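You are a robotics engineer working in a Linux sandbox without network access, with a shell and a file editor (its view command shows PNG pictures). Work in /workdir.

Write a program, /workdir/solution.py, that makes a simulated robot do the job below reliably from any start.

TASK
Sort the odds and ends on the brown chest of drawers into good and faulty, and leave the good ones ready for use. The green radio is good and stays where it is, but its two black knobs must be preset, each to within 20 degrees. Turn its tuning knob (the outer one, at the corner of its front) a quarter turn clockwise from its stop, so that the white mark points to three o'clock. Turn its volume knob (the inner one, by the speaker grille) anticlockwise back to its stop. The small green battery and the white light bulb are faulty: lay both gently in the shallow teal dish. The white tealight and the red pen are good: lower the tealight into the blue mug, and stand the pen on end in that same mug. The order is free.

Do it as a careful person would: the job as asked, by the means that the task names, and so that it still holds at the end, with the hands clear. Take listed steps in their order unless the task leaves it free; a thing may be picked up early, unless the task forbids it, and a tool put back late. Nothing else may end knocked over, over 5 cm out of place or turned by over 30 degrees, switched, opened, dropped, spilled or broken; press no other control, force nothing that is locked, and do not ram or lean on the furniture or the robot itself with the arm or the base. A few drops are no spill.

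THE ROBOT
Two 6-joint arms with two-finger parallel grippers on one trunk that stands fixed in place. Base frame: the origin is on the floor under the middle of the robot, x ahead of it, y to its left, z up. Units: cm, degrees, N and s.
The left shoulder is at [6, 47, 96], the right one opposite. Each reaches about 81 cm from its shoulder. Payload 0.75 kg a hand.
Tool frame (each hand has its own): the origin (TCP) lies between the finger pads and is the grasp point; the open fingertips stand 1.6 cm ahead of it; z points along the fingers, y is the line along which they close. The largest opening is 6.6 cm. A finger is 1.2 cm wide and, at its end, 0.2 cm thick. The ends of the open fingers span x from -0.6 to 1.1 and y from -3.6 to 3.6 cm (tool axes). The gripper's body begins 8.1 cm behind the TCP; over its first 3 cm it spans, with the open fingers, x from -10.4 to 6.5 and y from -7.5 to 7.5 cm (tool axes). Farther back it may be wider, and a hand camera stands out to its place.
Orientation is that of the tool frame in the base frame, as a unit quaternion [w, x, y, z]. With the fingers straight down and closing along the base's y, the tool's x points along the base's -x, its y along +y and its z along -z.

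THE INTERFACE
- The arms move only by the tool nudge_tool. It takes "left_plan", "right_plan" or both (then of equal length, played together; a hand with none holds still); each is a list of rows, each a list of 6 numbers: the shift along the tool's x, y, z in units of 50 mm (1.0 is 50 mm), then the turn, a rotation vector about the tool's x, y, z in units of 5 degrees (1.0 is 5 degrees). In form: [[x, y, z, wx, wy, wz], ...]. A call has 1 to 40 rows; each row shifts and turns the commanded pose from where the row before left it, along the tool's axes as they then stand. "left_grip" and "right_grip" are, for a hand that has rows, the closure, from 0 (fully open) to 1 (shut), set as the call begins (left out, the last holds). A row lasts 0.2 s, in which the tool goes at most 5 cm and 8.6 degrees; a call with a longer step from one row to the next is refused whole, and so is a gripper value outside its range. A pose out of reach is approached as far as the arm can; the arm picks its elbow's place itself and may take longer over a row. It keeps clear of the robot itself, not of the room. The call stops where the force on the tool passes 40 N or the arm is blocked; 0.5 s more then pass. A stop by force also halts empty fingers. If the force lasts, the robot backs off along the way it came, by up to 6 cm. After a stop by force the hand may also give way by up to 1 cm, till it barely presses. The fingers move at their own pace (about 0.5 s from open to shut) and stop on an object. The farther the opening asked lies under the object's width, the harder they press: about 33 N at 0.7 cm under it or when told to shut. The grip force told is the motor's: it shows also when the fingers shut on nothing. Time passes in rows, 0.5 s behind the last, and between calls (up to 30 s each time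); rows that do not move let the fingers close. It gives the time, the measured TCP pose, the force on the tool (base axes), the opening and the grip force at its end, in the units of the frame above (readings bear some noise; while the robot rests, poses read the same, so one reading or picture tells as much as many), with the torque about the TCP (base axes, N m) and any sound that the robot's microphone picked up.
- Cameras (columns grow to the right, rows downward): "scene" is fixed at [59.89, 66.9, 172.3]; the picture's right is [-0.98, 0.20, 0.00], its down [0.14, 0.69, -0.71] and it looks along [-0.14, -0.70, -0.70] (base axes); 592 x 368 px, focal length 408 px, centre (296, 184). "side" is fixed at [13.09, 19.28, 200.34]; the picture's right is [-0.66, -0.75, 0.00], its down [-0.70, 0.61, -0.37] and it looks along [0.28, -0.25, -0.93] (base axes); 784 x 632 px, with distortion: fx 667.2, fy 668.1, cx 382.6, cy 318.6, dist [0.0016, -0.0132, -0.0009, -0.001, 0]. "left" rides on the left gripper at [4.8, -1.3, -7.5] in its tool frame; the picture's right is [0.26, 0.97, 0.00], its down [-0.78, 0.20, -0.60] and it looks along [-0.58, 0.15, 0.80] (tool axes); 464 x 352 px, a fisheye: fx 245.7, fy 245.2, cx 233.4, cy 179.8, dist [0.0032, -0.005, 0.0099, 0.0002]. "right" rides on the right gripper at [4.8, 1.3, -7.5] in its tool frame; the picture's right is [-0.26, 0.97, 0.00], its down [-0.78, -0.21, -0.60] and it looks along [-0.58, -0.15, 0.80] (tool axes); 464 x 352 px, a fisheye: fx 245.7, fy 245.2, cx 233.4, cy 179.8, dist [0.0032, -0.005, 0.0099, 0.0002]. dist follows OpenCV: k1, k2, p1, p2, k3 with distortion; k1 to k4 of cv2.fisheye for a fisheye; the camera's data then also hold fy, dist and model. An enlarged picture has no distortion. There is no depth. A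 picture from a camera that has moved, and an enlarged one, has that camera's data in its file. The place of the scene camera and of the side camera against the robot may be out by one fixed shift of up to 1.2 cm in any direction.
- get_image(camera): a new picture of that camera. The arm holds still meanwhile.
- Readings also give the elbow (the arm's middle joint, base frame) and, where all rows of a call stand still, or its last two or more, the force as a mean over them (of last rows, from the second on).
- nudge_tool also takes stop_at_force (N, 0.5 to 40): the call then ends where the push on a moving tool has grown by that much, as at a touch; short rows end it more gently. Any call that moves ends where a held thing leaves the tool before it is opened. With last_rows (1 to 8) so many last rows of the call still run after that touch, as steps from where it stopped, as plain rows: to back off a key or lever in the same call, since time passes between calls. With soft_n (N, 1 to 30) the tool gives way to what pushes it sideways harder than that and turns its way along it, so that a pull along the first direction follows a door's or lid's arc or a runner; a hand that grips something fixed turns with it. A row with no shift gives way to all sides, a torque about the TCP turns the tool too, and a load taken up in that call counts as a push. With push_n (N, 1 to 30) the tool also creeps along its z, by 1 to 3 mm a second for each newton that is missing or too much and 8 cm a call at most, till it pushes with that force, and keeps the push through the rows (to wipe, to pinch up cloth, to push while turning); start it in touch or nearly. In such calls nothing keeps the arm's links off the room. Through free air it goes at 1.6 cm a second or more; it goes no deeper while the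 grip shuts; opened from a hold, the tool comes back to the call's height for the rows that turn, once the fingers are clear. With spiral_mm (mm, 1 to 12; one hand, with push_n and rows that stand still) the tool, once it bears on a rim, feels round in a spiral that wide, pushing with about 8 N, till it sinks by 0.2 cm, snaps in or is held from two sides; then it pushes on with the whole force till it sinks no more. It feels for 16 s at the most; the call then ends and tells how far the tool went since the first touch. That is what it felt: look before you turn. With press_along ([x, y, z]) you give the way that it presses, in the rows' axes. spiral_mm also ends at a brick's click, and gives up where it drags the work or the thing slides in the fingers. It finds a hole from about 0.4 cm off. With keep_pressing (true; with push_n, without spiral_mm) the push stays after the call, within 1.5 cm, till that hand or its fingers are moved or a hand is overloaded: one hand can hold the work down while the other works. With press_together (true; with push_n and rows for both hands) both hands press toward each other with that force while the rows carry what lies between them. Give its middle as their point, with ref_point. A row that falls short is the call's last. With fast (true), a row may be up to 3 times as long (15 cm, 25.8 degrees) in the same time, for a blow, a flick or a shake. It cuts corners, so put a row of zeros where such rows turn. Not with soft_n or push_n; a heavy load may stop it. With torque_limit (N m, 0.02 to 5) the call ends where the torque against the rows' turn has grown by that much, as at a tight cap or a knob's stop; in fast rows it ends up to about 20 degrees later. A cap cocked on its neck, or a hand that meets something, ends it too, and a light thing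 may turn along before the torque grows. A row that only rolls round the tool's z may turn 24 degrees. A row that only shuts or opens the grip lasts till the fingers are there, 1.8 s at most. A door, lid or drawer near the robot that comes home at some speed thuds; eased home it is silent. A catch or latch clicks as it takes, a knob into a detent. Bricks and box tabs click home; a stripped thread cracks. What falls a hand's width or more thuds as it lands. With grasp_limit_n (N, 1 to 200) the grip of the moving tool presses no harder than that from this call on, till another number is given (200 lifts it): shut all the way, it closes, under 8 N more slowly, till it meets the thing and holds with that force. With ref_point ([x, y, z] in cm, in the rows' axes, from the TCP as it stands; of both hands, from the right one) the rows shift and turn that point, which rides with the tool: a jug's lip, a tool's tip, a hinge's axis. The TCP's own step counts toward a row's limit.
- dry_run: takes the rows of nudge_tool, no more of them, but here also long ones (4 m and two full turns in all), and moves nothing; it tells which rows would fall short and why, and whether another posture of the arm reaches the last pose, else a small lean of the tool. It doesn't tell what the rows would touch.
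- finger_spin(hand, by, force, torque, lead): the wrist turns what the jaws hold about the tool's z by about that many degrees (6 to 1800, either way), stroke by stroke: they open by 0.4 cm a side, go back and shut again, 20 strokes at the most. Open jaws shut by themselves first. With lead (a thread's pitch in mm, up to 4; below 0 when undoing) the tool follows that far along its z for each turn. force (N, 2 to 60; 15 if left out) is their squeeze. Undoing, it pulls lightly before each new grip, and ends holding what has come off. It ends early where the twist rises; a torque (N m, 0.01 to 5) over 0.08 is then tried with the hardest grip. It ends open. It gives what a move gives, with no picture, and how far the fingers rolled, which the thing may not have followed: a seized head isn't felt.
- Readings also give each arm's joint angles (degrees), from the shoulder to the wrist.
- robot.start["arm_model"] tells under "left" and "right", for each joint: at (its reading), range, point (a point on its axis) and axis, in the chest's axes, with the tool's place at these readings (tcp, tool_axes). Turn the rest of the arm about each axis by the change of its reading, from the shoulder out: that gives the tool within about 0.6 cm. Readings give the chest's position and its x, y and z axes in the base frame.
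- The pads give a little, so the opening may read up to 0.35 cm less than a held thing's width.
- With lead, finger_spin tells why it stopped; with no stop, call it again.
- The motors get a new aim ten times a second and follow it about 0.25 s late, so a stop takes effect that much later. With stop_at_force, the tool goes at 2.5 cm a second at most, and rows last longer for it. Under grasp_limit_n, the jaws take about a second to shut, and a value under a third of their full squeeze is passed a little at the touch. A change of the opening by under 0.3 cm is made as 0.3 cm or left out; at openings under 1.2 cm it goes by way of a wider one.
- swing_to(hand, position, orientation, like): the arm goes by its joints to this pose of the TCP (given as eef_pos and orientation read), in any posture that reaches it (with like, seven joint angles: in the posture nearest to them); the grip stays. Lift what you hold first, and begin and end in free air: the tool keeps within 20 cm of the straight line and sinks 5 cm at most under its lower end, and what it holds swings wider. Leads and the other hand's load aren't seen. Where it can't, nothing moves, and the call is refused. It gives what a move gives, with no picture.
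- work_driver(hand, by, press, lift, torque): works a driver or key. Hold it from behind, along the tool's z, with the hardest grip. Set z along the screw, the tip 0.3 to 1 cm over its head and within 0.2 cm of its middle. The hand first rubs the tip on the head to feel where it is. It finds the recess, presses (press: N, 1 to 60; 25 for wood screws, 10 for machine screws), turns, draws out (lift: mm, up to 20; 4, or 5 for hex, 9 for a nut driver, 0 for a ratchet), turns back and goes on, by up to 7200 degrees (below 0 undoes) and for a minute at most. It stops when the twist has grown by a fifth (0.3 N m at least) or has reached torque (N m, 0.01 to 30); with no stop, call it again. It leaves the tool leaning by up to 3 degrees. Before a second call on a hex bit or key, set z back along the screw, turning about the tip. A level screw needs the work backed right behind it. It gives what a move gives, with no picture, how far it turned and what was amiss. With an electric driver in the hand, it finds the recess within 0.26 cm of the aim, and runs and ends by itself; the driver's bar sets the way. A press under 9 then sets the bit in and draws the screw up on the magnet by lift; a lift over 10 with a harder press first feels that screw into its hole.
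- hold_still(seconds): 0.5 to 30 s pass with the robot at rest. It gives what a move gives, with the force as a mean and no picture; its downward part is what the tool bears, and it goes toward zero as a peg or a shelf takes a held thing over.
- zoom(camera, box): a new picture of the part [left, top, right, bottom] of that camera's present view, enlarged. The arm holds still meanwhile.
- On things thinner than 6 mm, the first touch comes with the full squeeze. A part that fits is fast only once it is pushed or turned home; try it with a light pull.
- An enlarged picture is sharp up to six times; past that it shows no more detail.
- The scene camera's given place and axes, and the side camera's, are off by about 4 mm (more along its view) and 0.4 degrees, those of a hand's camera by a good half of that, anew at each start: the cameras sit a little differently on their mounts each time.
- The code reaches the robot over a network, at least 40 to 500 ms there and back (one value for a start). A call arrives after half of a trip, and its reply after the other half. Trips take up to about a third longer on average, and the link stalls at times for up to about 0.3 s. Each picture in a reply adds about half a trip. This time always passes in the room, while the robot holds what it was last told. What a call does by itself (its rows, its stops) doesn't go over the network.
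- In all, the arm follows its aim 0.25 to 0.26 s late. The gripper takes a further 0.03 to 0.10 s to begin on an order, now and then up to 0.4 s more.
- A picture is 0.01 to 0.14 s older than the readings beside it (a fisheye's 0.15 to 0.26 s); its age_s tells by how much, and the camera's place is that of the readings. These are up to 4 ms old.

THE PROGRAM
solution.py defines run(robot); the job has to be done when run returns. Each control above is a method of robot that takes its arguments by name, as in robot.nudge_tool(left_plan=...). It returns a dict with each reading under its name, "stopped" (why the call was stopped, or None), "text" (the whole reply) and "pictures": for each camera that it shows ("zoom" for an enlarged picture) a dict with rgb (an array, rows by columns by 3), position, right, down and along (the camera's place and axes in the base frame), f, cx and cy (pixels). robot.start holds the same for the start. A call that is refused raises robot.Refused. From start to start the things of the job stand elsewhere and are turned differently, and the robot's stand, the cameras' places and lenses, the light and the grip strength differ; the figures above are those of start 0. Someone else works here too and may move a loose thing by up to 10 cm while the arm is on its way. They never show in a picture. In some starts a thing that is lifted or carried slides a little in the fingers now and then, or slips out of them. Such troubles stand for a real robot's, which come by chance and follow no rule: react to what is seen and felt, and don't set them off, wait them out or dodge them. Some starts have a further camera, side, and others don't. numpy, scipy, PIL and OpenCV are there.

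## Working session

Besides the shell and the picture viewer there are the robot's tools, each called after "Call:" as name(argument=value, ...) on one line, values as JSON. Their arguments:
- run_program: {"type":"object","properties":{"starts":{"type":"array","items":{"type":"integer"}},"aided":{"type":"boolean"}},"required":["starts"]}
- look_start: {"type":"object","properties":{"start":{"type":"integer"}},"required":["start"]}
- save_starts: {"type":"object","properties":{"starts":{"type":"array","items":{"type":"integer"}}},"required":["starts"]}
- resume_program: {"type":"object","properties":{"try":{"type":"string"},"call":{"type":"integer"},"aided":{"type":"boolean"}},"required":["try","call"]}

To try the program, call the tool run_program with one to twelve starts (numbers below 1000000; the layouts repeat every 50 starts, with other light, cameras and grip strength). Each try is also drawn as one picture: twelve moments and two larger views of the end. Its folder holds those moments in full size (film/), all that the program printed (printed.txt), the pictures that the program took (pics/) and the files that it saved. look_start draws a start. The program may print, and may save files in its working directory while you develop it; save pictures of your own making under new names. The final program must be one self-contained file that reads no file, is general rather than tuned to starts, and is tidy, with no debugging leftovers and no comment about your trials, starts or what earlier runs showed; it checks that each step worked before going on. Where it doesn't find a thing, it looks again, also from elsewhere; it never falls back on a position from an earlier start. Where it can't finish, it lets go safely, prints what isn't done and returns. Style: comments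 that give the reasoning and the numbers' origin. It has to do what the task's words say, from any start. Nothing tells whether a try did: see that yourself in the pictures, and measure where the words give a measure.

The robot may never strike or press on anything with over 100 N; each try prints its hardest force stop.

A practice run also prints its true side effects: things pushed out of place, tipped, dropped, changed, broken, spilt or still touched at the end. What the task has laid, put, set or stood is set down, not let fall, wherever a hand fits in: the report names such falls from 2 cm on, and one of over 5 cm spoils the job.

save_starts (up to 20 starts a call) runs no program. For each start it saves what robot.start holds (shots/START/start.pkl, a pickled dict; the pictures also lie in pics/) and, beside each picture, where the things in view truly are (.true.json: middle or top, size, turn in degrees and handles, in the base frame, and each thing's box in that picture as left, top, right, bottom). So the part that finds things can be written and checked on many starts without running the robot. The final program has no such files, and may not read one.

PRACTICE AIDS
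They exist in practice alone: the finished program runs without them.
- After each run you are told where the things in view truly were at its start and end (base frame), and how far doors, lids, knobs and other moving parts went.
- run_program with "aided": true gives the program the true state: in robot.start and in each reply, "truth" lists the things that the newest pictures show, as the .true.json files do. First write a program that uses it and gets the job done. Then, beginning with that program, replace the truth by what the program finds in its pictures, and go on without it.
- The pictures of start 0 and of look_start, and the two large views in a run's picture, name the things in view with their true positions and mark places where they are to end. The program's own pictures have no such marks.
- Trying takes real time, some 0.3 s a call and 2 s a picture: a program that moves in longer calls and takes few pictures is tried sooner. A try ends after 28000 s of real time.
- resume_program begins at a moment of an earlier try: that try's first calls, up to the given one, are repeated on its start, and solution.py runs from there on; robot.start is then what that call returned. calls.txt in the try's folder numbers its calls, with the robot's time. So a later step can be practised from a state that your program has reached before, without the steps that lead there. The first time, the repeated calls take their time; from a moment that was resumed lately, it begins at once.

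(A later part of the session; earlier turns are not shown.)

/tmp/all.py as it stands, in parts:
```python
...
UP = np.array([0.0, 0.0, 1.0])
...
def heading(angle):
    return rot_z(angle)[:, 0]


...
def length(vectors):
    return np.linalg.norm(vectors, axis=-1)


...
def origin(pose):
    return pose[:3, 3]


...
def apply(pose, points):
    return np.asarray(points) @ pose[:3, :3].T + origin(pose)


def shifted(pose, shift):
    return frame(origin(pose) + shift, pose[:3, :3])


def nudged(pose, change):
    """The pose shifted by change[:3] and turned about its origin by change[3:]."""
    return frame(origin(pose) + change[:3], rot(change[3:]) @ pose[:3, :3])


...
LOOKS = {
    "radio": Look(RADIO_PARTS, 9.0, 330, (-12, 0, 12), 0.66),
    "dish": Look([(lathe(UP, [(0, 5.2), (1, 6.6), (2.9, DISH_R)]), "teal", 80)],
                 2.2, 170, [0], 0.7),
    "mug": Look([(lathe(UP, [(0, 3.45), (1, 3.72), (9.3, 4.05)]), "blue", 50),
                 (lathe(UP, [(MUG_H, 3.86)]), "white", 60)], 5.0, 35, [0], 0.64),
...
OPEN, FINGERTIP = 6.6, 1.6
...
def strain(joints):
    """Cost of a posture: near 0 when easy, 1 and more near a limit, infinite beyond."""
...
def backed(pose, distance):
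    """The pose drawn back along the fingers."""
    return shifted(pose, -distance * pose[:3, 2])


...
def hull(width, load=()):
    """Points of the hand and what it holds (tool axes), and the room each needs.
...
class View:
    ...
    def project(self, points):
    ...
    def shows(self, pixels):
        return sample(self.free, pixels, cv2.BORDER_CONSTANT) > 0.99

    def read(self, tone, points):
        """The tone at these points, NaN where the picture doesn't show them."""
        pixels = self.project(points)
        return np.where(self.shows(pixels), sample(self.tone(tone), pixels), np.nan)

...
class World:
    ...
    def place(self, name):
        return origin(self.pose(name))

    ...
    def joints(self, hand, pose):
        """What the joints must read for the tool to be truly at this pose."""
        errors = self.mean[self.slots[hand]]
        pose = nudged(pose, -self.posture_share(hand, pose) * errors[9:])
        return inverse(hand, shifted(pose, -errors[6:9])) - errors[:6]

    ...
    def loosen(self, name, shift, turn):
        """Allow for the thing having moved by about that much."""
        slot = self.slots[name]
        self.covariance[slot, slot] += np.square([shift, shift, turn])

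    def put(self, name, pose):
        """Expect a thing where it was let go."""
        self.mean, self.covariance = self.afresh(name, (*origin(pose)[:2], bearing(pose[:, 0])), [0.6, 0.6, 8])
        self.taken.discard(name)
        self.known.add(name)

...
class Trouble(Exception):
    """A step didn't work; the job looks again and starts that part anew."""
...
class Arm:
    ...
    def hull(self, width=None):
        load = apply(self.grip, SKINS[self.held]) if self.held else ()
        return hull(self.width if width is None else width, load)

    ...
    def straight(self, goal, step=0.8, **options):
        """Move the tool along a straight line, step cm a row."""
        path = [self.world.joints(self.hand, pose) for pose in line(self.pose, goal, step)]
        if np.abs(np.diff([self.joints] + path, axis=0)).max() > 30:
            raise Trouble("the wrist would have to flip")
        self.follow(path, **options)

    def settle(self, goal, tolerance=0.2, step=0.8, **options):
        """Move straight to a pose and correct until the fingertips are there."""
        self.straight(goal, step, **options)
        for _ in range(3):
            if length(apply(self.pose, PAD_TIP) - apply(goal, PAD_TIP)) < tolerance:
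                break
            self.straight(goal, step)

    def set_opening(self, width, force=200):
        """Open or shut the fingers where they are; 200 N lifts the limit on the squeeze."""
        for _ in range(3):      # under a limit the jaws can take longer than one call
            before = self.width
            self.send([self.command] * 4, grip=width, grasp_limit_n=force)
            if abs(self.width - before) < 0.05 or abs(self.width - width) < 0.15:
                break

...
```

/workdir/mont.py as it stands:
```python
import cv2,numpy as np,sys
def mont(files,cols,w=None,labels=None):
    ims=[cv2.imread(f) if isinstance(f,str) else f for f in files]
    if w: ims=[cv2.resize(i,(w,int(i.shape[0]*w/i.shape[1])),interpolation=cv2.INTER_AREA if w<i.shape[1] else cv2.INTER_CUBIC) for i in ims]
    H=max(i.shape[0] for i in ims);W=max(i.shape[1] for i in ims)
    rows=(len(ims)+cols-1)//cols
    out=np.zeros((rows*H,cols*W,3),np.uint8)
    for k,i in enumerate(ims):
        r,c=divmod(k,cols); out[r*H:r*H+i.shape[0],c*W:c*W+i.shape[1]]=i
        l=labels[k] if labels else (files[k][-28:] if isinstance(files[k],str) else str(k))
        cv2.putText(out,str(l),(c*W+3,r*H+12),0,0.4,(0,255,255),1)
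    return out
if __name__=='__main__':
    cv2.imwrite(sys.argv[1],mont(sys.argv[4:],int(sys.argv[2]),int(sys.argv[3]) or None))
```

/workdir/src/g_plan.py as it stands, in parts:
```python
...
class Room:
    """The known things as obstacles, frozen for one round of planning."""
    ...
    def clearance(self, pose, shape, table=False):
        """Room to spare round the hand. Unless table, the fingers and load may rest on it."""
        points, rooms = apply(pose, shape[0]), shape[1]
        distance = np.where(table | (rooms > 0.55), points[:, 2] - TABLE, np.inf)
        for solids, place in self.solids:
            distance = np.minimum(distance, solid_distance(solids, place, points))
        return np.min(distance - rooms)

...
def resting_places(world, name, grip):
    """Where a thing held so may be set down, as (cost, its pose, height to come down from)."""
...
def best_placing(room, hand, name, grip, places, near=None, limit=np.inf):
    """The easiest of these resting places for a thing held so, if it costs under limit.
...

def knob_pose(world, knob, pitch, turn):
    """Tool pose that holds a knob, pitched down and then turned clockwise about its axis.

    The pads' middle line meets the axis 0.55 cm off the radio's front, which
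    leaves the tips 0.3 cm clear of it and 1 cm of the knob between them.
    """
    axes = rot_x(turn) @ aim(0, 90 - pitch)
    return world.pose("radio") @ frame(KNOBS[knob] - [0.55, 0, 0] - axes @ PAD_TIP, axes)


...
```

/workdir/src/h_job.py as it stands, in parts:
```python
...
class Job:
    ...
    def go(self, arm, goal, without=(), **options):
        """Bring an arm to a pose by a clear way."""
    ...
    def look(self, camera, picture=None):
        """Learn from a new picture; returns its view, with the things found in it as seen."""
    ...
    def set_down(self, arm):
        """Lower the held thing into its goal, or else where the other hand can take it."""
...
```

```bash
cd /workdir && cat src/h_job.py zdev.py
```

```text
# ---------------------------------------------------------------------- the job

GOALS = {"battery": "dish", "bulb": "dish", "tealight": "mug", "pen": "mug"}
# Where the white marks are to point, clockwise from 12 o'clock, where the stops are.
PRESETS = {"tuning": 90.0, "volume": 0.0}
ATTEMPTS = 6


class Job:
    """The steps of the job. One arm works at a time; the other waits before its shoulder."""

    def __init__(self, robot):
        self.robot, self.world = robot, World()
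        self.arms = {hand: Arm(robot, self.world, hand) for hand in HANDS}
        self.fixed = [camera for camera in ("scene", "side") if camera in robot.start["pictures"]]
        self.busy = None    # the arm that is out over the chest

    # -- getting about

    def park(self, arm):
        rest = frame(SHOULDERS[arm.hand] + [22, 0, 18], DOWN)
        arm.follow(Room(self.world).route(arm, rest), grip=OPEN, grasp_limit_n=200)
        self.busy = None

    def go(self, arm, goal, without=(), **options):
        """Bring an arm to a pose by a clear way."""
        if self.busy not in (None, arm):
            self.park(self.busy)
        self.busy = arm
        if length(difference(goal, arm.pose) * [1, 1, 1, 0.15, 0.15, 0.15]) < 2:
            arm.straight(goal, **options)
        else:
            arm.follow(Room(self.world, without).route(arm, goal), **options)

    # -- looking

    def look(self, camera, picture=None):
        """Learn from a new picture; returns its view, with the things found in it as seen."""
        picture = picture or self.robot.get_image(camera=camera)["pictures"][camera]
        if camera in HANDS:
            view = self.arms[camera].view(picture)
        else:
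            view = View(picture)
            for arm in self.arms.values():
                for cloud in arm.outline():
                    view.cover(cloud)
        view.seen = self.world.absorb(camera, view)
        return view

    def look_at(self, target, wanted=(0.4, 0, -1), distance=26, tolerance=25, hands=HANDS):
        """Take a hand camera to where it shows the target, and look."""
        arms = [self.arms[hand] for hand in hands]
        arm, pose = plan_view(self.world, arms, self.busy, target, wanted, distance, tolerance)
        self.go(arm, pose, grip=OPEN, grasp_limit_n=200)
        return self.look(arm.hand)

    def survey(self):
        """Look over the chest with every camera, which also calibrates the arms."""
        for camera in self.fixed:
            self.look(camera, self.robot.start["pictures"][camera])
        for arm in self.arms.values():
            self.park(arm)
        for camera in self.fixed:
            self.look(camera)
        for hand, side in (("left", 1), ("right", -1)):
            for y in (28, 14, 2):
                self.look_at(np.array([46, side * y, TABLE]), (0.45, -0.25 * side, -1), 36, hands=[hand])

    def locate(self, name):
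        """Search for a thing until it has been seen, unless its place is known."""
        def found():
            return name in self.world.known - self.world.missing

        if not found() and self.busy:
            self.park(self.busy)
        for camera in self.fixed:
            if not found():
                self.look(camera)
        targets = block((40, 56), (-36, -18, 0, 18, 34), [TABLE])
        if name in self.world.known:    # first round where it was
            last = self.world.place(name)
            targets = [last] + sorted(targets, key=lambda target: length(target - last))
        for target in targets:
            if not found():
                self.look_at(target, distance=34)
        if not found():
            raise Trouble(f"the {name} wasn't found")

    # -- things

    def transfer(self, name):
        """Bring a thing to its goal and see that it is there."""
        world = self.world
        for _ in range(3):      # more than once only if it goes by way of the other hand
            if not (self.busy and self.busy.held):
                for needed in ("radio", GOALS[name]):
                    self.locate(needed)
                if self.has_arrived(name):
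                    return
                self.pick(name)
            self.set_down(self.busy)
        if not self.has_arrived(name):
            raise Trouble(f"the {name} isn't in the {GOALS[name]}")

    def has_arrived(self, name):
        world = self.world
        if name in world.taken:     # it was let go over the mug
            if self.seen_in_mug(name):
                world.in_mug.add(name)
                return True
            world.put(name, world.pose("mug"))
            world.missing.add(name)
        self.locate(name)
        return GOALS[name] == "dish" and world.in_dish(world.place(name))

    def seen_in_mug(self, name):
        """Look into the mug from above, and from a second place before giving up."""
        world = self.world
        for wanted, further in ((-UP, 0), ((0.25, 0, -1), 3)):
            distance = (24 if name == "tealight" else 30) + further
            view = self.look_at(world.place("mug") + UP, wanted, distance, 11)
            if name == "pen":
                print("AREA", pen_area_in_mug(view, world))
                if pen_area_in_mug(view, world) > 0.5:
                    return True
            else:
                offset, plainness = find_tealight_in_mug(view, world)
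                print("RING", offset, plainness)
                if plainness > 6:
                    world.tealight_in_mug = offset
                    return True
        return False

    def pick(self, name):
        """Take a thing with the hand and grasp that suit its goal, and raise it."""
        world, grip = self.world, GRIPS[name]
        plan = plan_transfer(world, name, lambda hand, held: resting_places(world, name, held))
        if plan.hand is None:
            plan = plan_transfer(world, name, lambda hand, held: places_between(world, hand))
        if plan.hand is None:
            raise Trouble(f"no hand can take the {name}")
        arm, planned = self.arms[plan.hand], world.pose(name)

        def grasp(back):
            pose = world.pose(name)
            if name == "tealight":      # it looks the same all round
                pose[:3, :3] = planned[:3, :3]
            return backed(pose @ plan.grasp, back)

        def check():
            if name not in self.look(arm.hand).seen:
                world.missing.add(name)
                raise Trouble(f"the {name} isn't where it was")
            if length(difference(grasp(0), planned @ plan.grasp) * [1, 1, 0, 0, 0, 0.12]) > 2:
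                raise Trouble(f"the {name} has been moved")

        self.go(arm, grasp(grip.above + HOVER), grip=grip.opening, grasp_limit_n=200)
        check()
        arm.settle(grasp(grip.above), 0.3)
        check()
        arm.settle(grasp(0.6), step=0.5)
        # Thin things are taken with the fingertips on the chest: aiming 0.3 cm
        # too low makes sure of that and presses with 2 to 3 N.
        press = 0.3 if name in ("battery", "pen") else 0.0
        arm.straight(shifted(grasp(0), -press * UP), 0.3, free=False)
        arm.set_opening(0, grip.force)
        if not grip.widths[0] <= arm.width <= grip.widths[1]:
            world.loosen(name, 1.0, 10)
            raise Trouble(f"the fingers missed the {name}")
        tool = shifted(arm.pose, UP * max(grasp(0)[2, 3] - arm.pose[2, 3], 0) * (press > 0))
        arm.held, arm.grip = name, gripped(name, invert(world.pose(name)) @ tool)
        world.take(name)
        arm.straight(shifted(arm.pose, LIFT * UP), 0.5, free=False)
        self.look(arm.hand)

    def set_down(self, arm):
        """Lower the held thing into its goal, or else where the other hand can take it."""
        world, name = self.world, arm.held
        goal = GOALS[name]

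        def choose(near):
            places = resting_places(world, name, arm.grip) if goal else places_between(world, arm.hand)
            return best_placing(Room(world), arm.hand, name, arm.grip, places, near)

        placing = choose(None)
        for _ in range(5):      # until a look from right above changes nothing
            if placing.tool is None and goal:
                goal = None
                placing = choose(None)
            if placing.tool is None:
                raise Trouble(f"there is no place for the {name}")
            self.go(arm, shifted(placing.tool, placing.drop * UP))
            if not any(goal in self.look(camera).seen or not goal for camera in [arm.hand] + self.fixed):
                raise Trouble(f"the {goal} isn't where it was")
            placing = choose(arm.pose)
            if placing.tool is not None and length(
                    difference(placing.tool, arm.pose) * [1, 1, 0, 0.15, 0.15, 0.15]) < 1.5:
                break
        else:
            raise Trouble(f"the {name} couldn't be brought over its place")
        self.lower(arm, placing, choose)
        self.release(arm, placing, goal)

    def lower(self, arm, placing, choose):
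        """Come down in stages, looking again once the goal is close."""
        arm.settle(shifted(placing.tool, placing.drop * UP), 0.25)
        if arm.held in ("pen", "tealight"):
            arm.settle(shifted(placing.tool, 2.4 * UP), 0.25, 0.6)
            self.look(arm.hand)
            again = choose(arm.pose)
            if again.tool is not None and length(difference(again.tool, placing.tool)[:3]) < 1.5:
                placing = again
        arm.settle(shifted(placing.tool, 0.8 * UP), 0.2, 0.4)
        arm.straight(placing.tool, 0.25, free=False)

    def release(self, arm, placing, goal):
        """Open just enough to let go, and draw the fingers out without touching anything."""
        name, width, pose = arm.held, arm.width, arm.pose
        arm.held = None
        arm.set_opening(min(width + {"tealight": 0.6, "pen": 1.8}.get(name, 0.9), OPEN))
        if name == "tealight" and goal:     # it has left the fingers, which may now close
            arm.straight(shifted(pose, placing.drop * UP), 0.4, free=False, grip=2.0)
        elif name == "pen" and goal:
            arm.straight(backed(pose, 7), 0.5, free=False)
            self.world.in_mug.add(name)
        else:
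            arm.straight(shifted(backed(pose, 2.0), 3.5 * UP), 0.5, free=False)
        if goal != "mug":
            self.world.put(name, pose @ arm.grip)
            self.world.loosen(name, 1.0, 10)
            if name not in self.look(arm.hand).seen:
                self.world.missing.add(name)

    # -- knobs

    def preset_knobs(self):
        """Turn the knobs stroke by stroke until one look shows both marks pointing right."""
        self.locate("radio")
        world = self.world
        for _ in range(10):
            between = apply(world.pose("radio"), np.mean(list(KNOBS.values()), 0))
            view = self.look_at(between, (1, 0, -0.3), 19, 14)
            # The knobs' range is 270 degrees, so a mark is never deep in the last quarter.
            errors = {knob: PRESETS[knob] - (read_mark(view, world, knob) + 45) % 360 + 45 for knob in KNOBS}
            wrong = [knob for knob in KNOBS if abs(errors[knob]) > 7]
            if not wrong:
                return
            self.stroke(wrong[0], float(np.clip(errors[wrong[0]], -52, 52)))
        raise Trouble("the knobs don't follow")

    def stroke(self, knob, angle):
        """Grip a knob, roll the hand about its axis and let go."""
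        world = self.world
        plan = plan_stroke(world, knob, angle, self.busy and self.busy.hand)
        if plan.hand is None:
            raise Trouble(f"no hand can get at the {knob} knob")
        arm = self.arms[plan.hand]

        def hold(turn, back=0.0):
            return backed(knob_pose(world, knob, plan.pitch, turn), back)

        self.go(arm, hold(plan.first, KNOB_ABOVE + 3), grip=KNOB_OPENING, grasp_limit_n=200)
        for back in (KNOB_ABOVE, 1.4):      # the last leaves the tips just before the knob
            if "radio" not in self.look(arm.hand).seen:
                raise Trouble("the radio isn't where it was")
            arm.settle(hold(plan.first, back), 0.25, 0.5)
        arm.straight(hold(plan.first), 0.4, free=False)
        arm.set_opening(0, KNOB_FORCE)
        if abs(arm.width - 2 * KNOB_R) > 0.5:
            raise Trouble(f"the fingers missed the {knob} knob")
        turns = np.linspace(plan.first, plan.last, 3 + int(abs(plan.last - plan.first) / 2.5))
        arm.follow([world.joints(arm.hand, hold(turn)) for turn in turns[1:]], free=False)
        arm.set_opening(KNOB_OPENING)
        arm.straight(hold(plan.last, KNOB_ABOVE + 3), 0.6, free=False)

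    # -- when something goes wrong

    def attempt(self, step, *arguments):
        """Try a step until it works; returns whether it did."""
        for count in range(ATTEMPTS):
            try:
                if count:
                    self.recover()
                step(*arguments)
                return True
            except (Trouble, self.robot.Refused) as trouble:
                print(f"Trouble: {trouble}.")
        return False

    def recover(self):
        """Get the working hand clear, and note where a thing that it lost may lie."""
        arm, world = self.busy, self.world
        if arm is None:
            return
        if arm.held and arm.width < GRIPS[arm.held].widths[0]:
            world.put(arm.held, arm.pose @ arm.grip)
            world.loosen(arm.held, 2.0, 30)
            world.missing.add(arm.held)
            arm.held = None
        if not arm.held:
            arm.set_opening(min(arm.width + 1.2, OPEN))
        if Room(world).clearance(arm.pose, arm.hull(), table=True) < 2:
            arm.straight(shifted(arm.pose, 3 * UP) if arm.held else backed(arm.pose, 3), free=False)


def run(robot):
    job = Job(robot)
    job.attempt(job.survey)
    undone = [name for name in GOALS if not job.attempt(job.transfer, name)]
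    if not job.attempt(job.preset_knobs):
        undone.append("knobs")
    if job.busy:
        job.attempt(job.park, job.busy)
    print("Not done: " + ", ".join(undone) if undone else "All done.")


# ======== development wrapper ========
import pickle as _pickle, sys as _sys, time as _time, traceback as _tb
_LOG = []
def _strip(r):
    r = dict(r)
    r["pictures"] = {c: {k: v for k, v in p.items() if k != "rgb"} for c, p in r.get("pictures", {}).items()}
    return r
class _Proxy:
    def __init__(s, robot):
        s._r = robot; s.start = robot.start; s.Refused = robot.Refused
        _LOG.append(("start", {}, _strip(robot.start)))
    def __getattr__(s, name):
        def call(**k):
            try:
                r = getattr(s._r, name)(**k)
            except s.Refused as e:
                _LOG.append((name, k, str(e))); raise
            _LOG.append((name, k, _strip(r)))
            return r
        return call
_run = run
def _trace(cls, names):
    for n in names:
        def mk(f, n=n):
            def g(self, *a, **k):
                print("#%d %s %s" % (len(_LOG), n, [getattr(x, "hand", x) for x in a if not isinstance(x, (np.ndarray, tuple)) and not callable(x)]), flush=True)
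                return f(self, *a, **k)
            return g
        setattr(cls, n, mk(getattr(cls, n)))
_trace(Job, ["transfer", "pick", "set_down", "release", "preset_knobs", "stroke", "recover", "seen_in_mug"])
def run(robot):
    out = _sys.stdout; _sys.stdout = open("debug.txt", "w"); t = _time.process_time()
    try:
        _run(_Proxy(robot))
    except Exception:
        _tb.print_exc(file=_sys.stdout)
    finally:
        _pickle.dump(_LOG, open("log.pkl", "wb")); _sys.stdout.close(); _sys.stdout = out
    print("".join(l for l in open("debug.txt") if not l.startswith("#"))[-700:], len(_LOG), "calls, cpu %.0f" % (_time.process_time() - t))
```

```bash
cd /workdir && cat rp.py rs.py mv.py tp1.py; ls runs | tail -30
```

```text
# offline replay: python3 rp.py RUN [first last]  -> overlays v/o_*.png, errors per look
exec(open('dev.py').read())
class Done(BaseException):pass
class Fake:
    class Refused(Exception):pass
    def __init__(s,run):
        s.dir=glob.glob(f'/workdir/runs/{run}*')[0];s.L=pickle.load(open(s.dir+'/log.pkl','rb'));s.i=0
        s.files=[f for f in sorted(glob.glob(s.dir+'/pics/*.png')) if '/000_' not in f]
        s.start=s.L[0][2];k=0
        for c,p in s.start['pictures'].items():p['file']=f'{s.dir}/pics/000_{c}.png';p['rgb']=cv2.imread(p['file'])[...,::-1].copy()
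        for n,a,r in s.L[1:]:
            if isinstance(r,dict):
                for c,p in r['pictures'].items():
                    if k<len(s.files): p['file']=s.files[k];assert c in p['file'],(c,p['file'])
                    k+=1
    def __getattr__(s,name):
        def call(**k):
            # tolerate extra or missing moves: pictures keep the two in step
            j=s.i+1
            if name=='get_image':
                while j<len(s.L) and s.L[j][0]!='get_image':j+=1
                if j>=len(s.L) or s.L[j][1]!=k:raise Done(f'diverged at {j}')
            elif j>=len(s.L):raise Done('end')
            elif s.L[j][0]!=name:
                return next(r for n,a,r in s.L[s.i::-1] if n in(name,'start'))
            s.i=j;r=s.L[j][2]
            if isinstance(r,str):raise s.Refused(r)
            r=dict(r,pictures={c:dict(p,rgb=cv2.imread(p['file'])[...,::-1].copy()) for c,p in r['pictures'].items()})
            return r
        return call
    def truth(s):return s.L[s.i][2].get('truth',[])
def replay(run,hook,own=True):
    R=Fake(run);G={}
    src=open(R.dir+'/solution.py').read().split('# ======== development')[0] if own else SRC
    exec(compile(src,R.dir+'/solution.py' if own else '/tmp/all.py','exec'),G)
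    look=G['Job'].look
    def l(job,cam,pic=None):
        v=look(job,cam,pic);hook(R,G,job,cam,v);return v
    G['Job'].look=l
    try:G['run'](R)
    except Done as e:print(e)
def tile(R,job,cam,v):
    im=overlay(v,job.world,v.seen,1)
    if cam in HANDS and job.arms[cam].held:
        a=job.arms[cam]
        for r in v.rims(LOOKS[a.held].parts,a.pose@a.grip):
            for u in r.pixels:
                if abs(u).max()<5000:cv2.circle(im,tuple(np.int32(u+.5)),1,(0,255,0),-1)
    im=cv2.resize(im,(464,352));cv2.putText(im,'#%d'%R.i,(30,345),0,.6,(0,255,255),2);return im
if __name__=='__main__':
    a=[x for x in sys.argv[1:] if x!='new'];lo,hi=(int(a[1]),int(a[2])) if len(a)>2 else(0,9999);ims=[]
    def hook(R,G,job,cam,v):
        if R.i>hi:raise Done('')
        if R.i<lo:return
        T=truths(R.truth());w=job.world;o=[]
        for n in sorted(v.seen):
            if n in T:o.append('%s %.1f %.1f'%(n[:4],*(w.place(n)[:2]-T[n][:2])))
            else:o.append(n[:4]+'?')
        print(R.i,cam[:2],' | '.join(o),'MISS' if w.missing else '',*w.missing);ims.append(tile(R,job,cam,v))
    replay(a[0],hook,'new' not in sys.argv)
    for k in range(0,len(ims),16):cv2.imwrite('v/o%d.png'%(k//16),mont(ims[k:k+16],4,464))
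# tiles of looks within named steps: python3 rs.py 'pattern' RUN...
exec(open('rp.py').read().split("if __name__")[0])
ims=[];cond=sys.argv[1]
def hook(R,G,job,cam,v):
    held=job.busy.held if job.busy else None;w=job.world;i=R.i
    if eval(cond):ims.append(tile(R,job,cam,v))
for r in sys.argv[2:]:
    if r!='new':replay(r,hook,'new' not in sys.argv)
print(len(ims))
for k in range(0,len(ims),16):cv2.imwrite('v/o%d.png'%(k//16),mont(ims[k:k+16],4,464))
# when did things move (truth), and where was the hand
exec(open('dev.py').read())
for run in sys.argv[1:]:
    d=glob.glob(f'runs/{run}*')[0];L=pickle.load(open(d+'/log.pkl','rb'));last={};out=[];P={}
    for i,(n,a,r) in enumerate(L):
        if isinstance(r,str):out.append(f'{i} REFUSED {r[:80]}');continue
        for h in HANDS:
            if h+'_eef_pos' in r:P[h]=(np.array(r[h+'_eef_pos']),r[h+'_grasp_force'])
        heard=[l for l in r.get('text','').split('\n') if l.startswith('heard')]
        if heard and 'click' not in heard[0] or r.get('stopped'):out.append(f'{i} {heard} {r.get("stopped")}')
        for t in r.get('truth',[]):
            if 'centre' not in t or 'moves' in t or t['name'] in('radio cord',):continue
            c=np.array(t['centre']);nm=t['name']
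            if nm in last and length(c-last[nm][0])>.35:
                near=min(HANDS,key=lambda h:length(P[h][0]-last[nm][0]))
                if not(max(P[h][1] for h in HANDS)>5 and nm in('aa battery','light bulb','tealight','pen') and min(length(P[h][0]-c) for h in HANDS)<6):
                    out.append(f'{last[nm][1]}-{i} {nm} {last[nm][0]}+{(c-last[nm][0]).round(1)} tilt {t.get("tilt")} hand {P[near][0].round()}')
            last[nm]=(c,i)
    print(d,*out,sep='\n  ')
exec(open('dev.py').read())
def world_of(s):
    T=shot_truth(s);w=World()
    for n,t in T.items():
        w.mean[w.slots[n]]=t;w.known.add(n)
        if n=='mug':w.handle_votes[int(round(t[2]/10))%36]=1
    return w
def desc(w,n,p):
    if p.cost==np.inf:return n+' NONE'
    t=w.pose(n)@p.grasp;q=w.joints(p.hand,t);z=t[:3,2]
    return '%s %s %.1f lean %.0f roll %.0f q%s'%(n[:4],p.hand[0],p.cost,np.degrees(np.arccos(-z[2])),np.degrees(np.arcsin(t[2,1])),q[2:].round().astype(int))
if __name__=='__main__':
  for s in map(int,sys.argv[1:]):
    w=world_of(s);o=[];t0=time.time()
    if len(w.known)<7:print(s,w.known);continue
    for n in('battery','bulb','tealight','k','pen'):
        if n=='k':
            for k,a in(('tuning',45),('volume',-45)):
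                st=plan_stroke(w,k,a,None);o.append('%s %s'%(k[:3],st.cost<99 and (round(float(st.cost),1),st.hand[0],st.pitch,int(st.first),int(st.last))))
            continue
        p=plan_transfer(w,n,lambda h,g:resting_places(w,n,g));o.append(desc(w,n,p))
        if n=='battery' and p.cost<99:
            pl=best_placing(Room(w,[n]),p.hand,n,invert(p.grasp),resting_places(w,n,invert(p.grasp)));w.put(n,pl.tool@invert(p.grasp))
        else:w.known.discard(n)
    print(s,'%.0fs'%(time.time()-t0),' | '.join(o),flush=True)
002_start0
003_start0
004_start1
004_start4
004_start7
005_start4
006_start4
007_start4
008_start0
008_start13
008_start18
008_start2
```

```bash
cd /workdir && cp -r src src_v8 && python3 - <<'EOF'
import re
p='src/g_plan.py';s=open(p).read()
s=s.replace('''def knob_pose(world, knob, pitch, turn):''','''def plan_vantage(world, arm, view, goal, hover, tried):
    """The pose nearest to hover from which the camera shows the goal past the fingers and their load.

    The view is a recent one of that camera; places close to those tried are left out.
    """
    outline = apply(world.pose(goal), np.concatenate([part[0][::3] for part in LOOKS[goal].parts]))
    shifts = [0 * UP] + [far * heading(turn) for far in (5, 9, 14) for turn in range(0, 360, 45)]
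    room, shape, options = Room(world), arm.hull(), []
    for shift, rise, pitch in product(shifts, (0, 4), (-30, -15, 0, 15, 30)):
        pose = nudged(hover, np.concatenate([shift + rise * UP, pitch * hover[:3, 1]]))
        view.pose = pose @ arm.mount
        unseen = max(0.7 - view.shows(view.project(outline)).mean(), 0)
        if all(length(origin(pose) - origin(other)) > 6 for other in tried):
            options.append((15 * unseen + length(shift) / 7 + rise / 4 + abs(pitch) / 25
                            + strain(world.joints(arm.hand, pose)) / 2, pose))
    return next((pose for cost, pose in sorted(options, key=lambda option: option[0])
                 if cost < np.inf and room.clearance(pose, shape, table=True) > 0.5), hover)


def knob_pose(world, knob, pitch, turn):''')
open(p,'w').write(s)

p='src/h_job.py';s=open(p).read()
a=s.index('    def set_down(self, arm):');b=s.index('    # -- knobs')
s=s[:a]+'''    def set_down(self, arm, goal):
        """Lower the held thing into the goal or, if that can't be done, onto a free place."""
        placing = goal and self.approach(arm, goal)
        if not placing:
            goal, placing = None, self.approach(arm, None)
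        if not placing:
            raise Trouble(f"there is no place for the {arm.held}")
        self.lower(arm, goal, placing)
        self.release(arm, goal, placing)

    def choose_place(self, arm, goal, near=None):
        world = self.world
        places = resting_places(world, arm.held, arm.grip) if goal else free_places(world, arm.hand)
        return best_placing(Room(world), arm.hand, arm.held, arm.grip, places, near)

    def approach(self, arm, goal):
        """Carry the held thing toward its place, until a look from close by changes nothing."""
        view, tried = self.look(arm.hand), []
        placing = self.choose_place(arm, goal)
        for _ in range(6):
            if not placing:
                break
            hover, planned = shifted(placing.tool, placing.drop * UP), placing.tool
            self.go(arm, plan_vantage(self.world, arm, view, goal, hover, tried) if goal else hover)
            view = self.look(arm.hand)
            if goal and goal not in view.seen and not any(goal in self.look(c).seen for c in self.fixed):
                tried.append(arm.pose)
            placing = self.choose_place(arm, goal, planned)
            if placing and (not goal or goal in view.seen) and apart(placing.tool, planned) < 2.5:
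                return placing
        return None

    def lower(self, arm, goal, placing):
        """Come down in stages. The mug is narrow, so there the aim is checked on the way."""
        self.go(arm, shifted(placing.tool, placing.drop * UP))
        for height in (placing.drop, 2.4) if goal == "mug" else ():
            arm.settle(shifted(placing.tool, height * UP), 0.25, 0.6)
            self.look(arm.hand)
            planned, placing = placing.tool, self.choose_place(arm, goal, placing.tool)
            if not placing or apart(placing.tool, planned) > 2.5 or goal in self.world.missing:
                raise Trouble(f"the mug or the {arm.held} has moved")
        arm.settle(shifted(placing.tool, 0.8 * UP), 0.2, 0.4)
        arm.straight(placing.tool, 0.25, free=False)

    def release(self, arm, goal, placing):
        """Open just enough to let go, and draw the fingers out without touching anything."""
        name, width, pose = arm.held, arm.width, arm.pose
        arm.held = None
        arm.set_opening(min(width + {"tealight": 0.6, "pen": 1.8}.get(name, 0.9), OPEN))
        if name == "tealight" and goal:     # it has left the fingers, which may now close
            arm.straight(shifted(pose, placing.drop * UP), 0.4, free=False, grip=2.0)
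        elif name == "pen" and goal:
            self.world.pen_stands = True
            arm.straight(backed(pose, 7), 0.5, free=False)
        else:
            arm.straight(shifted(backed(pose, 2.0), 3.5 * UP), 0.5, free=False)
        if goal != "mug":
            self.world.put(name, pose @ arm.grip)
            self.world.loosen(name, 1.0, 10)
            if name not in self.look(arm.hand).seen:
                self.world.missing.add(name)

'''+s[b:]
open(p,'w').write(s)
EOF
cat dev.py | head -40
```

```text
import pickle,glob,json,time,sys,os
from mont import mont
SRC=''.join(open(f).read() for f in sorted(glob.glob('/workdir/src/*.py')))
open('/tmp/all.py','w').write(SRC)
exec(compile(SRC,'/tmp/all.py','exec'))
np.set_printoptions(suppress=True,linewidth=200,precision=2)
from scipy.spatial.transform import Rotation as Rot
def rpose(r,h):
    q=r[h+'_orientation']; return frame(r[h+'_eef_pos'],Rot.from_quat([q[1],q[2],q[3],q[0]]).as_matrix())
def truths(lst):
    o={}
    for t in lst:
        n=t['name']
        if n=='mug' and 'top' in t: o['mug']=np.array([*t['top'][:2],t['yaw']]);continue
        if 'centre' not in t: continue
        c=np.array(t['centre']);y=t.get('yaw',0)
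        if n=='tealight' or n=='coaster':o[n]=np.r_[c[:2],0]
        if n=='teal dish':o['dish']=np.r_[c[:2],0]
        if n=='aa battery':o['battery']=np.r_[c[:2],y]
        if n=='pen':o['pen']=np.r_[(c-2.15*heading(y))[:2],y]
        if n=='light bulb':o['bulb']=np.r_[(c+2.32*heading(y))[:2],y]
        if n=='mug':o.setdefault('mug',np.r_[(c-1.85*heading(y))[:2],y])
        if 'tuning' in n:o['radio']=np.array([t['pivot'][0],t['pivot'][1]+9.9,0])
    return o
def shot_truth(s):
    return truths([t for f in glob.glob(f'/workdir/shots/{s}/pics/*.true.json') for t in json.load(open(f))['things']])
def overlay(view,w,seen,k=1.5):
    im=np.uint8(np.clip(cv2.merge(view.channels[::-1])*(0.6+.4*view.free[...,None]),0,255));im=cv2.resize(im,None,fx=k,fy=k,interpolation=cv2.INTER_CUBIC)
    for n in w.known:
        P=[r.pixels for r in view.rims(LOOKS[n].parts,w.pose(n))]
        if n=='mug':P.append(view.project(apply(w.pose(n),[[7.5,0,6],[6,0,8],[6,0,3.3]])))
        if n=='pen':P.append(view.project(apply(w.pose(n),[[PEN_TIP,0,.5],[PEN_TIP-.3,0,.5]])))
        for u in np.concatenate(P):
            if abs(u).max()<5000: cv2.circle(im,tuple(np.int32((u+.5)*k)),1,(0,255,255) if n in seen else (255,0,255),-1)
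    return im
def mkview(pic,cam,mounts,width):
    v=View(pic)
    if cam in HANDS:
        v.mount=mounts[cam];tool=v.given@invert(v.mount);v.joints=inverse(cam,tool)
        for s in(1,-1): v.cover(apply(tool,finger(s,width,(0,4,9))))
```

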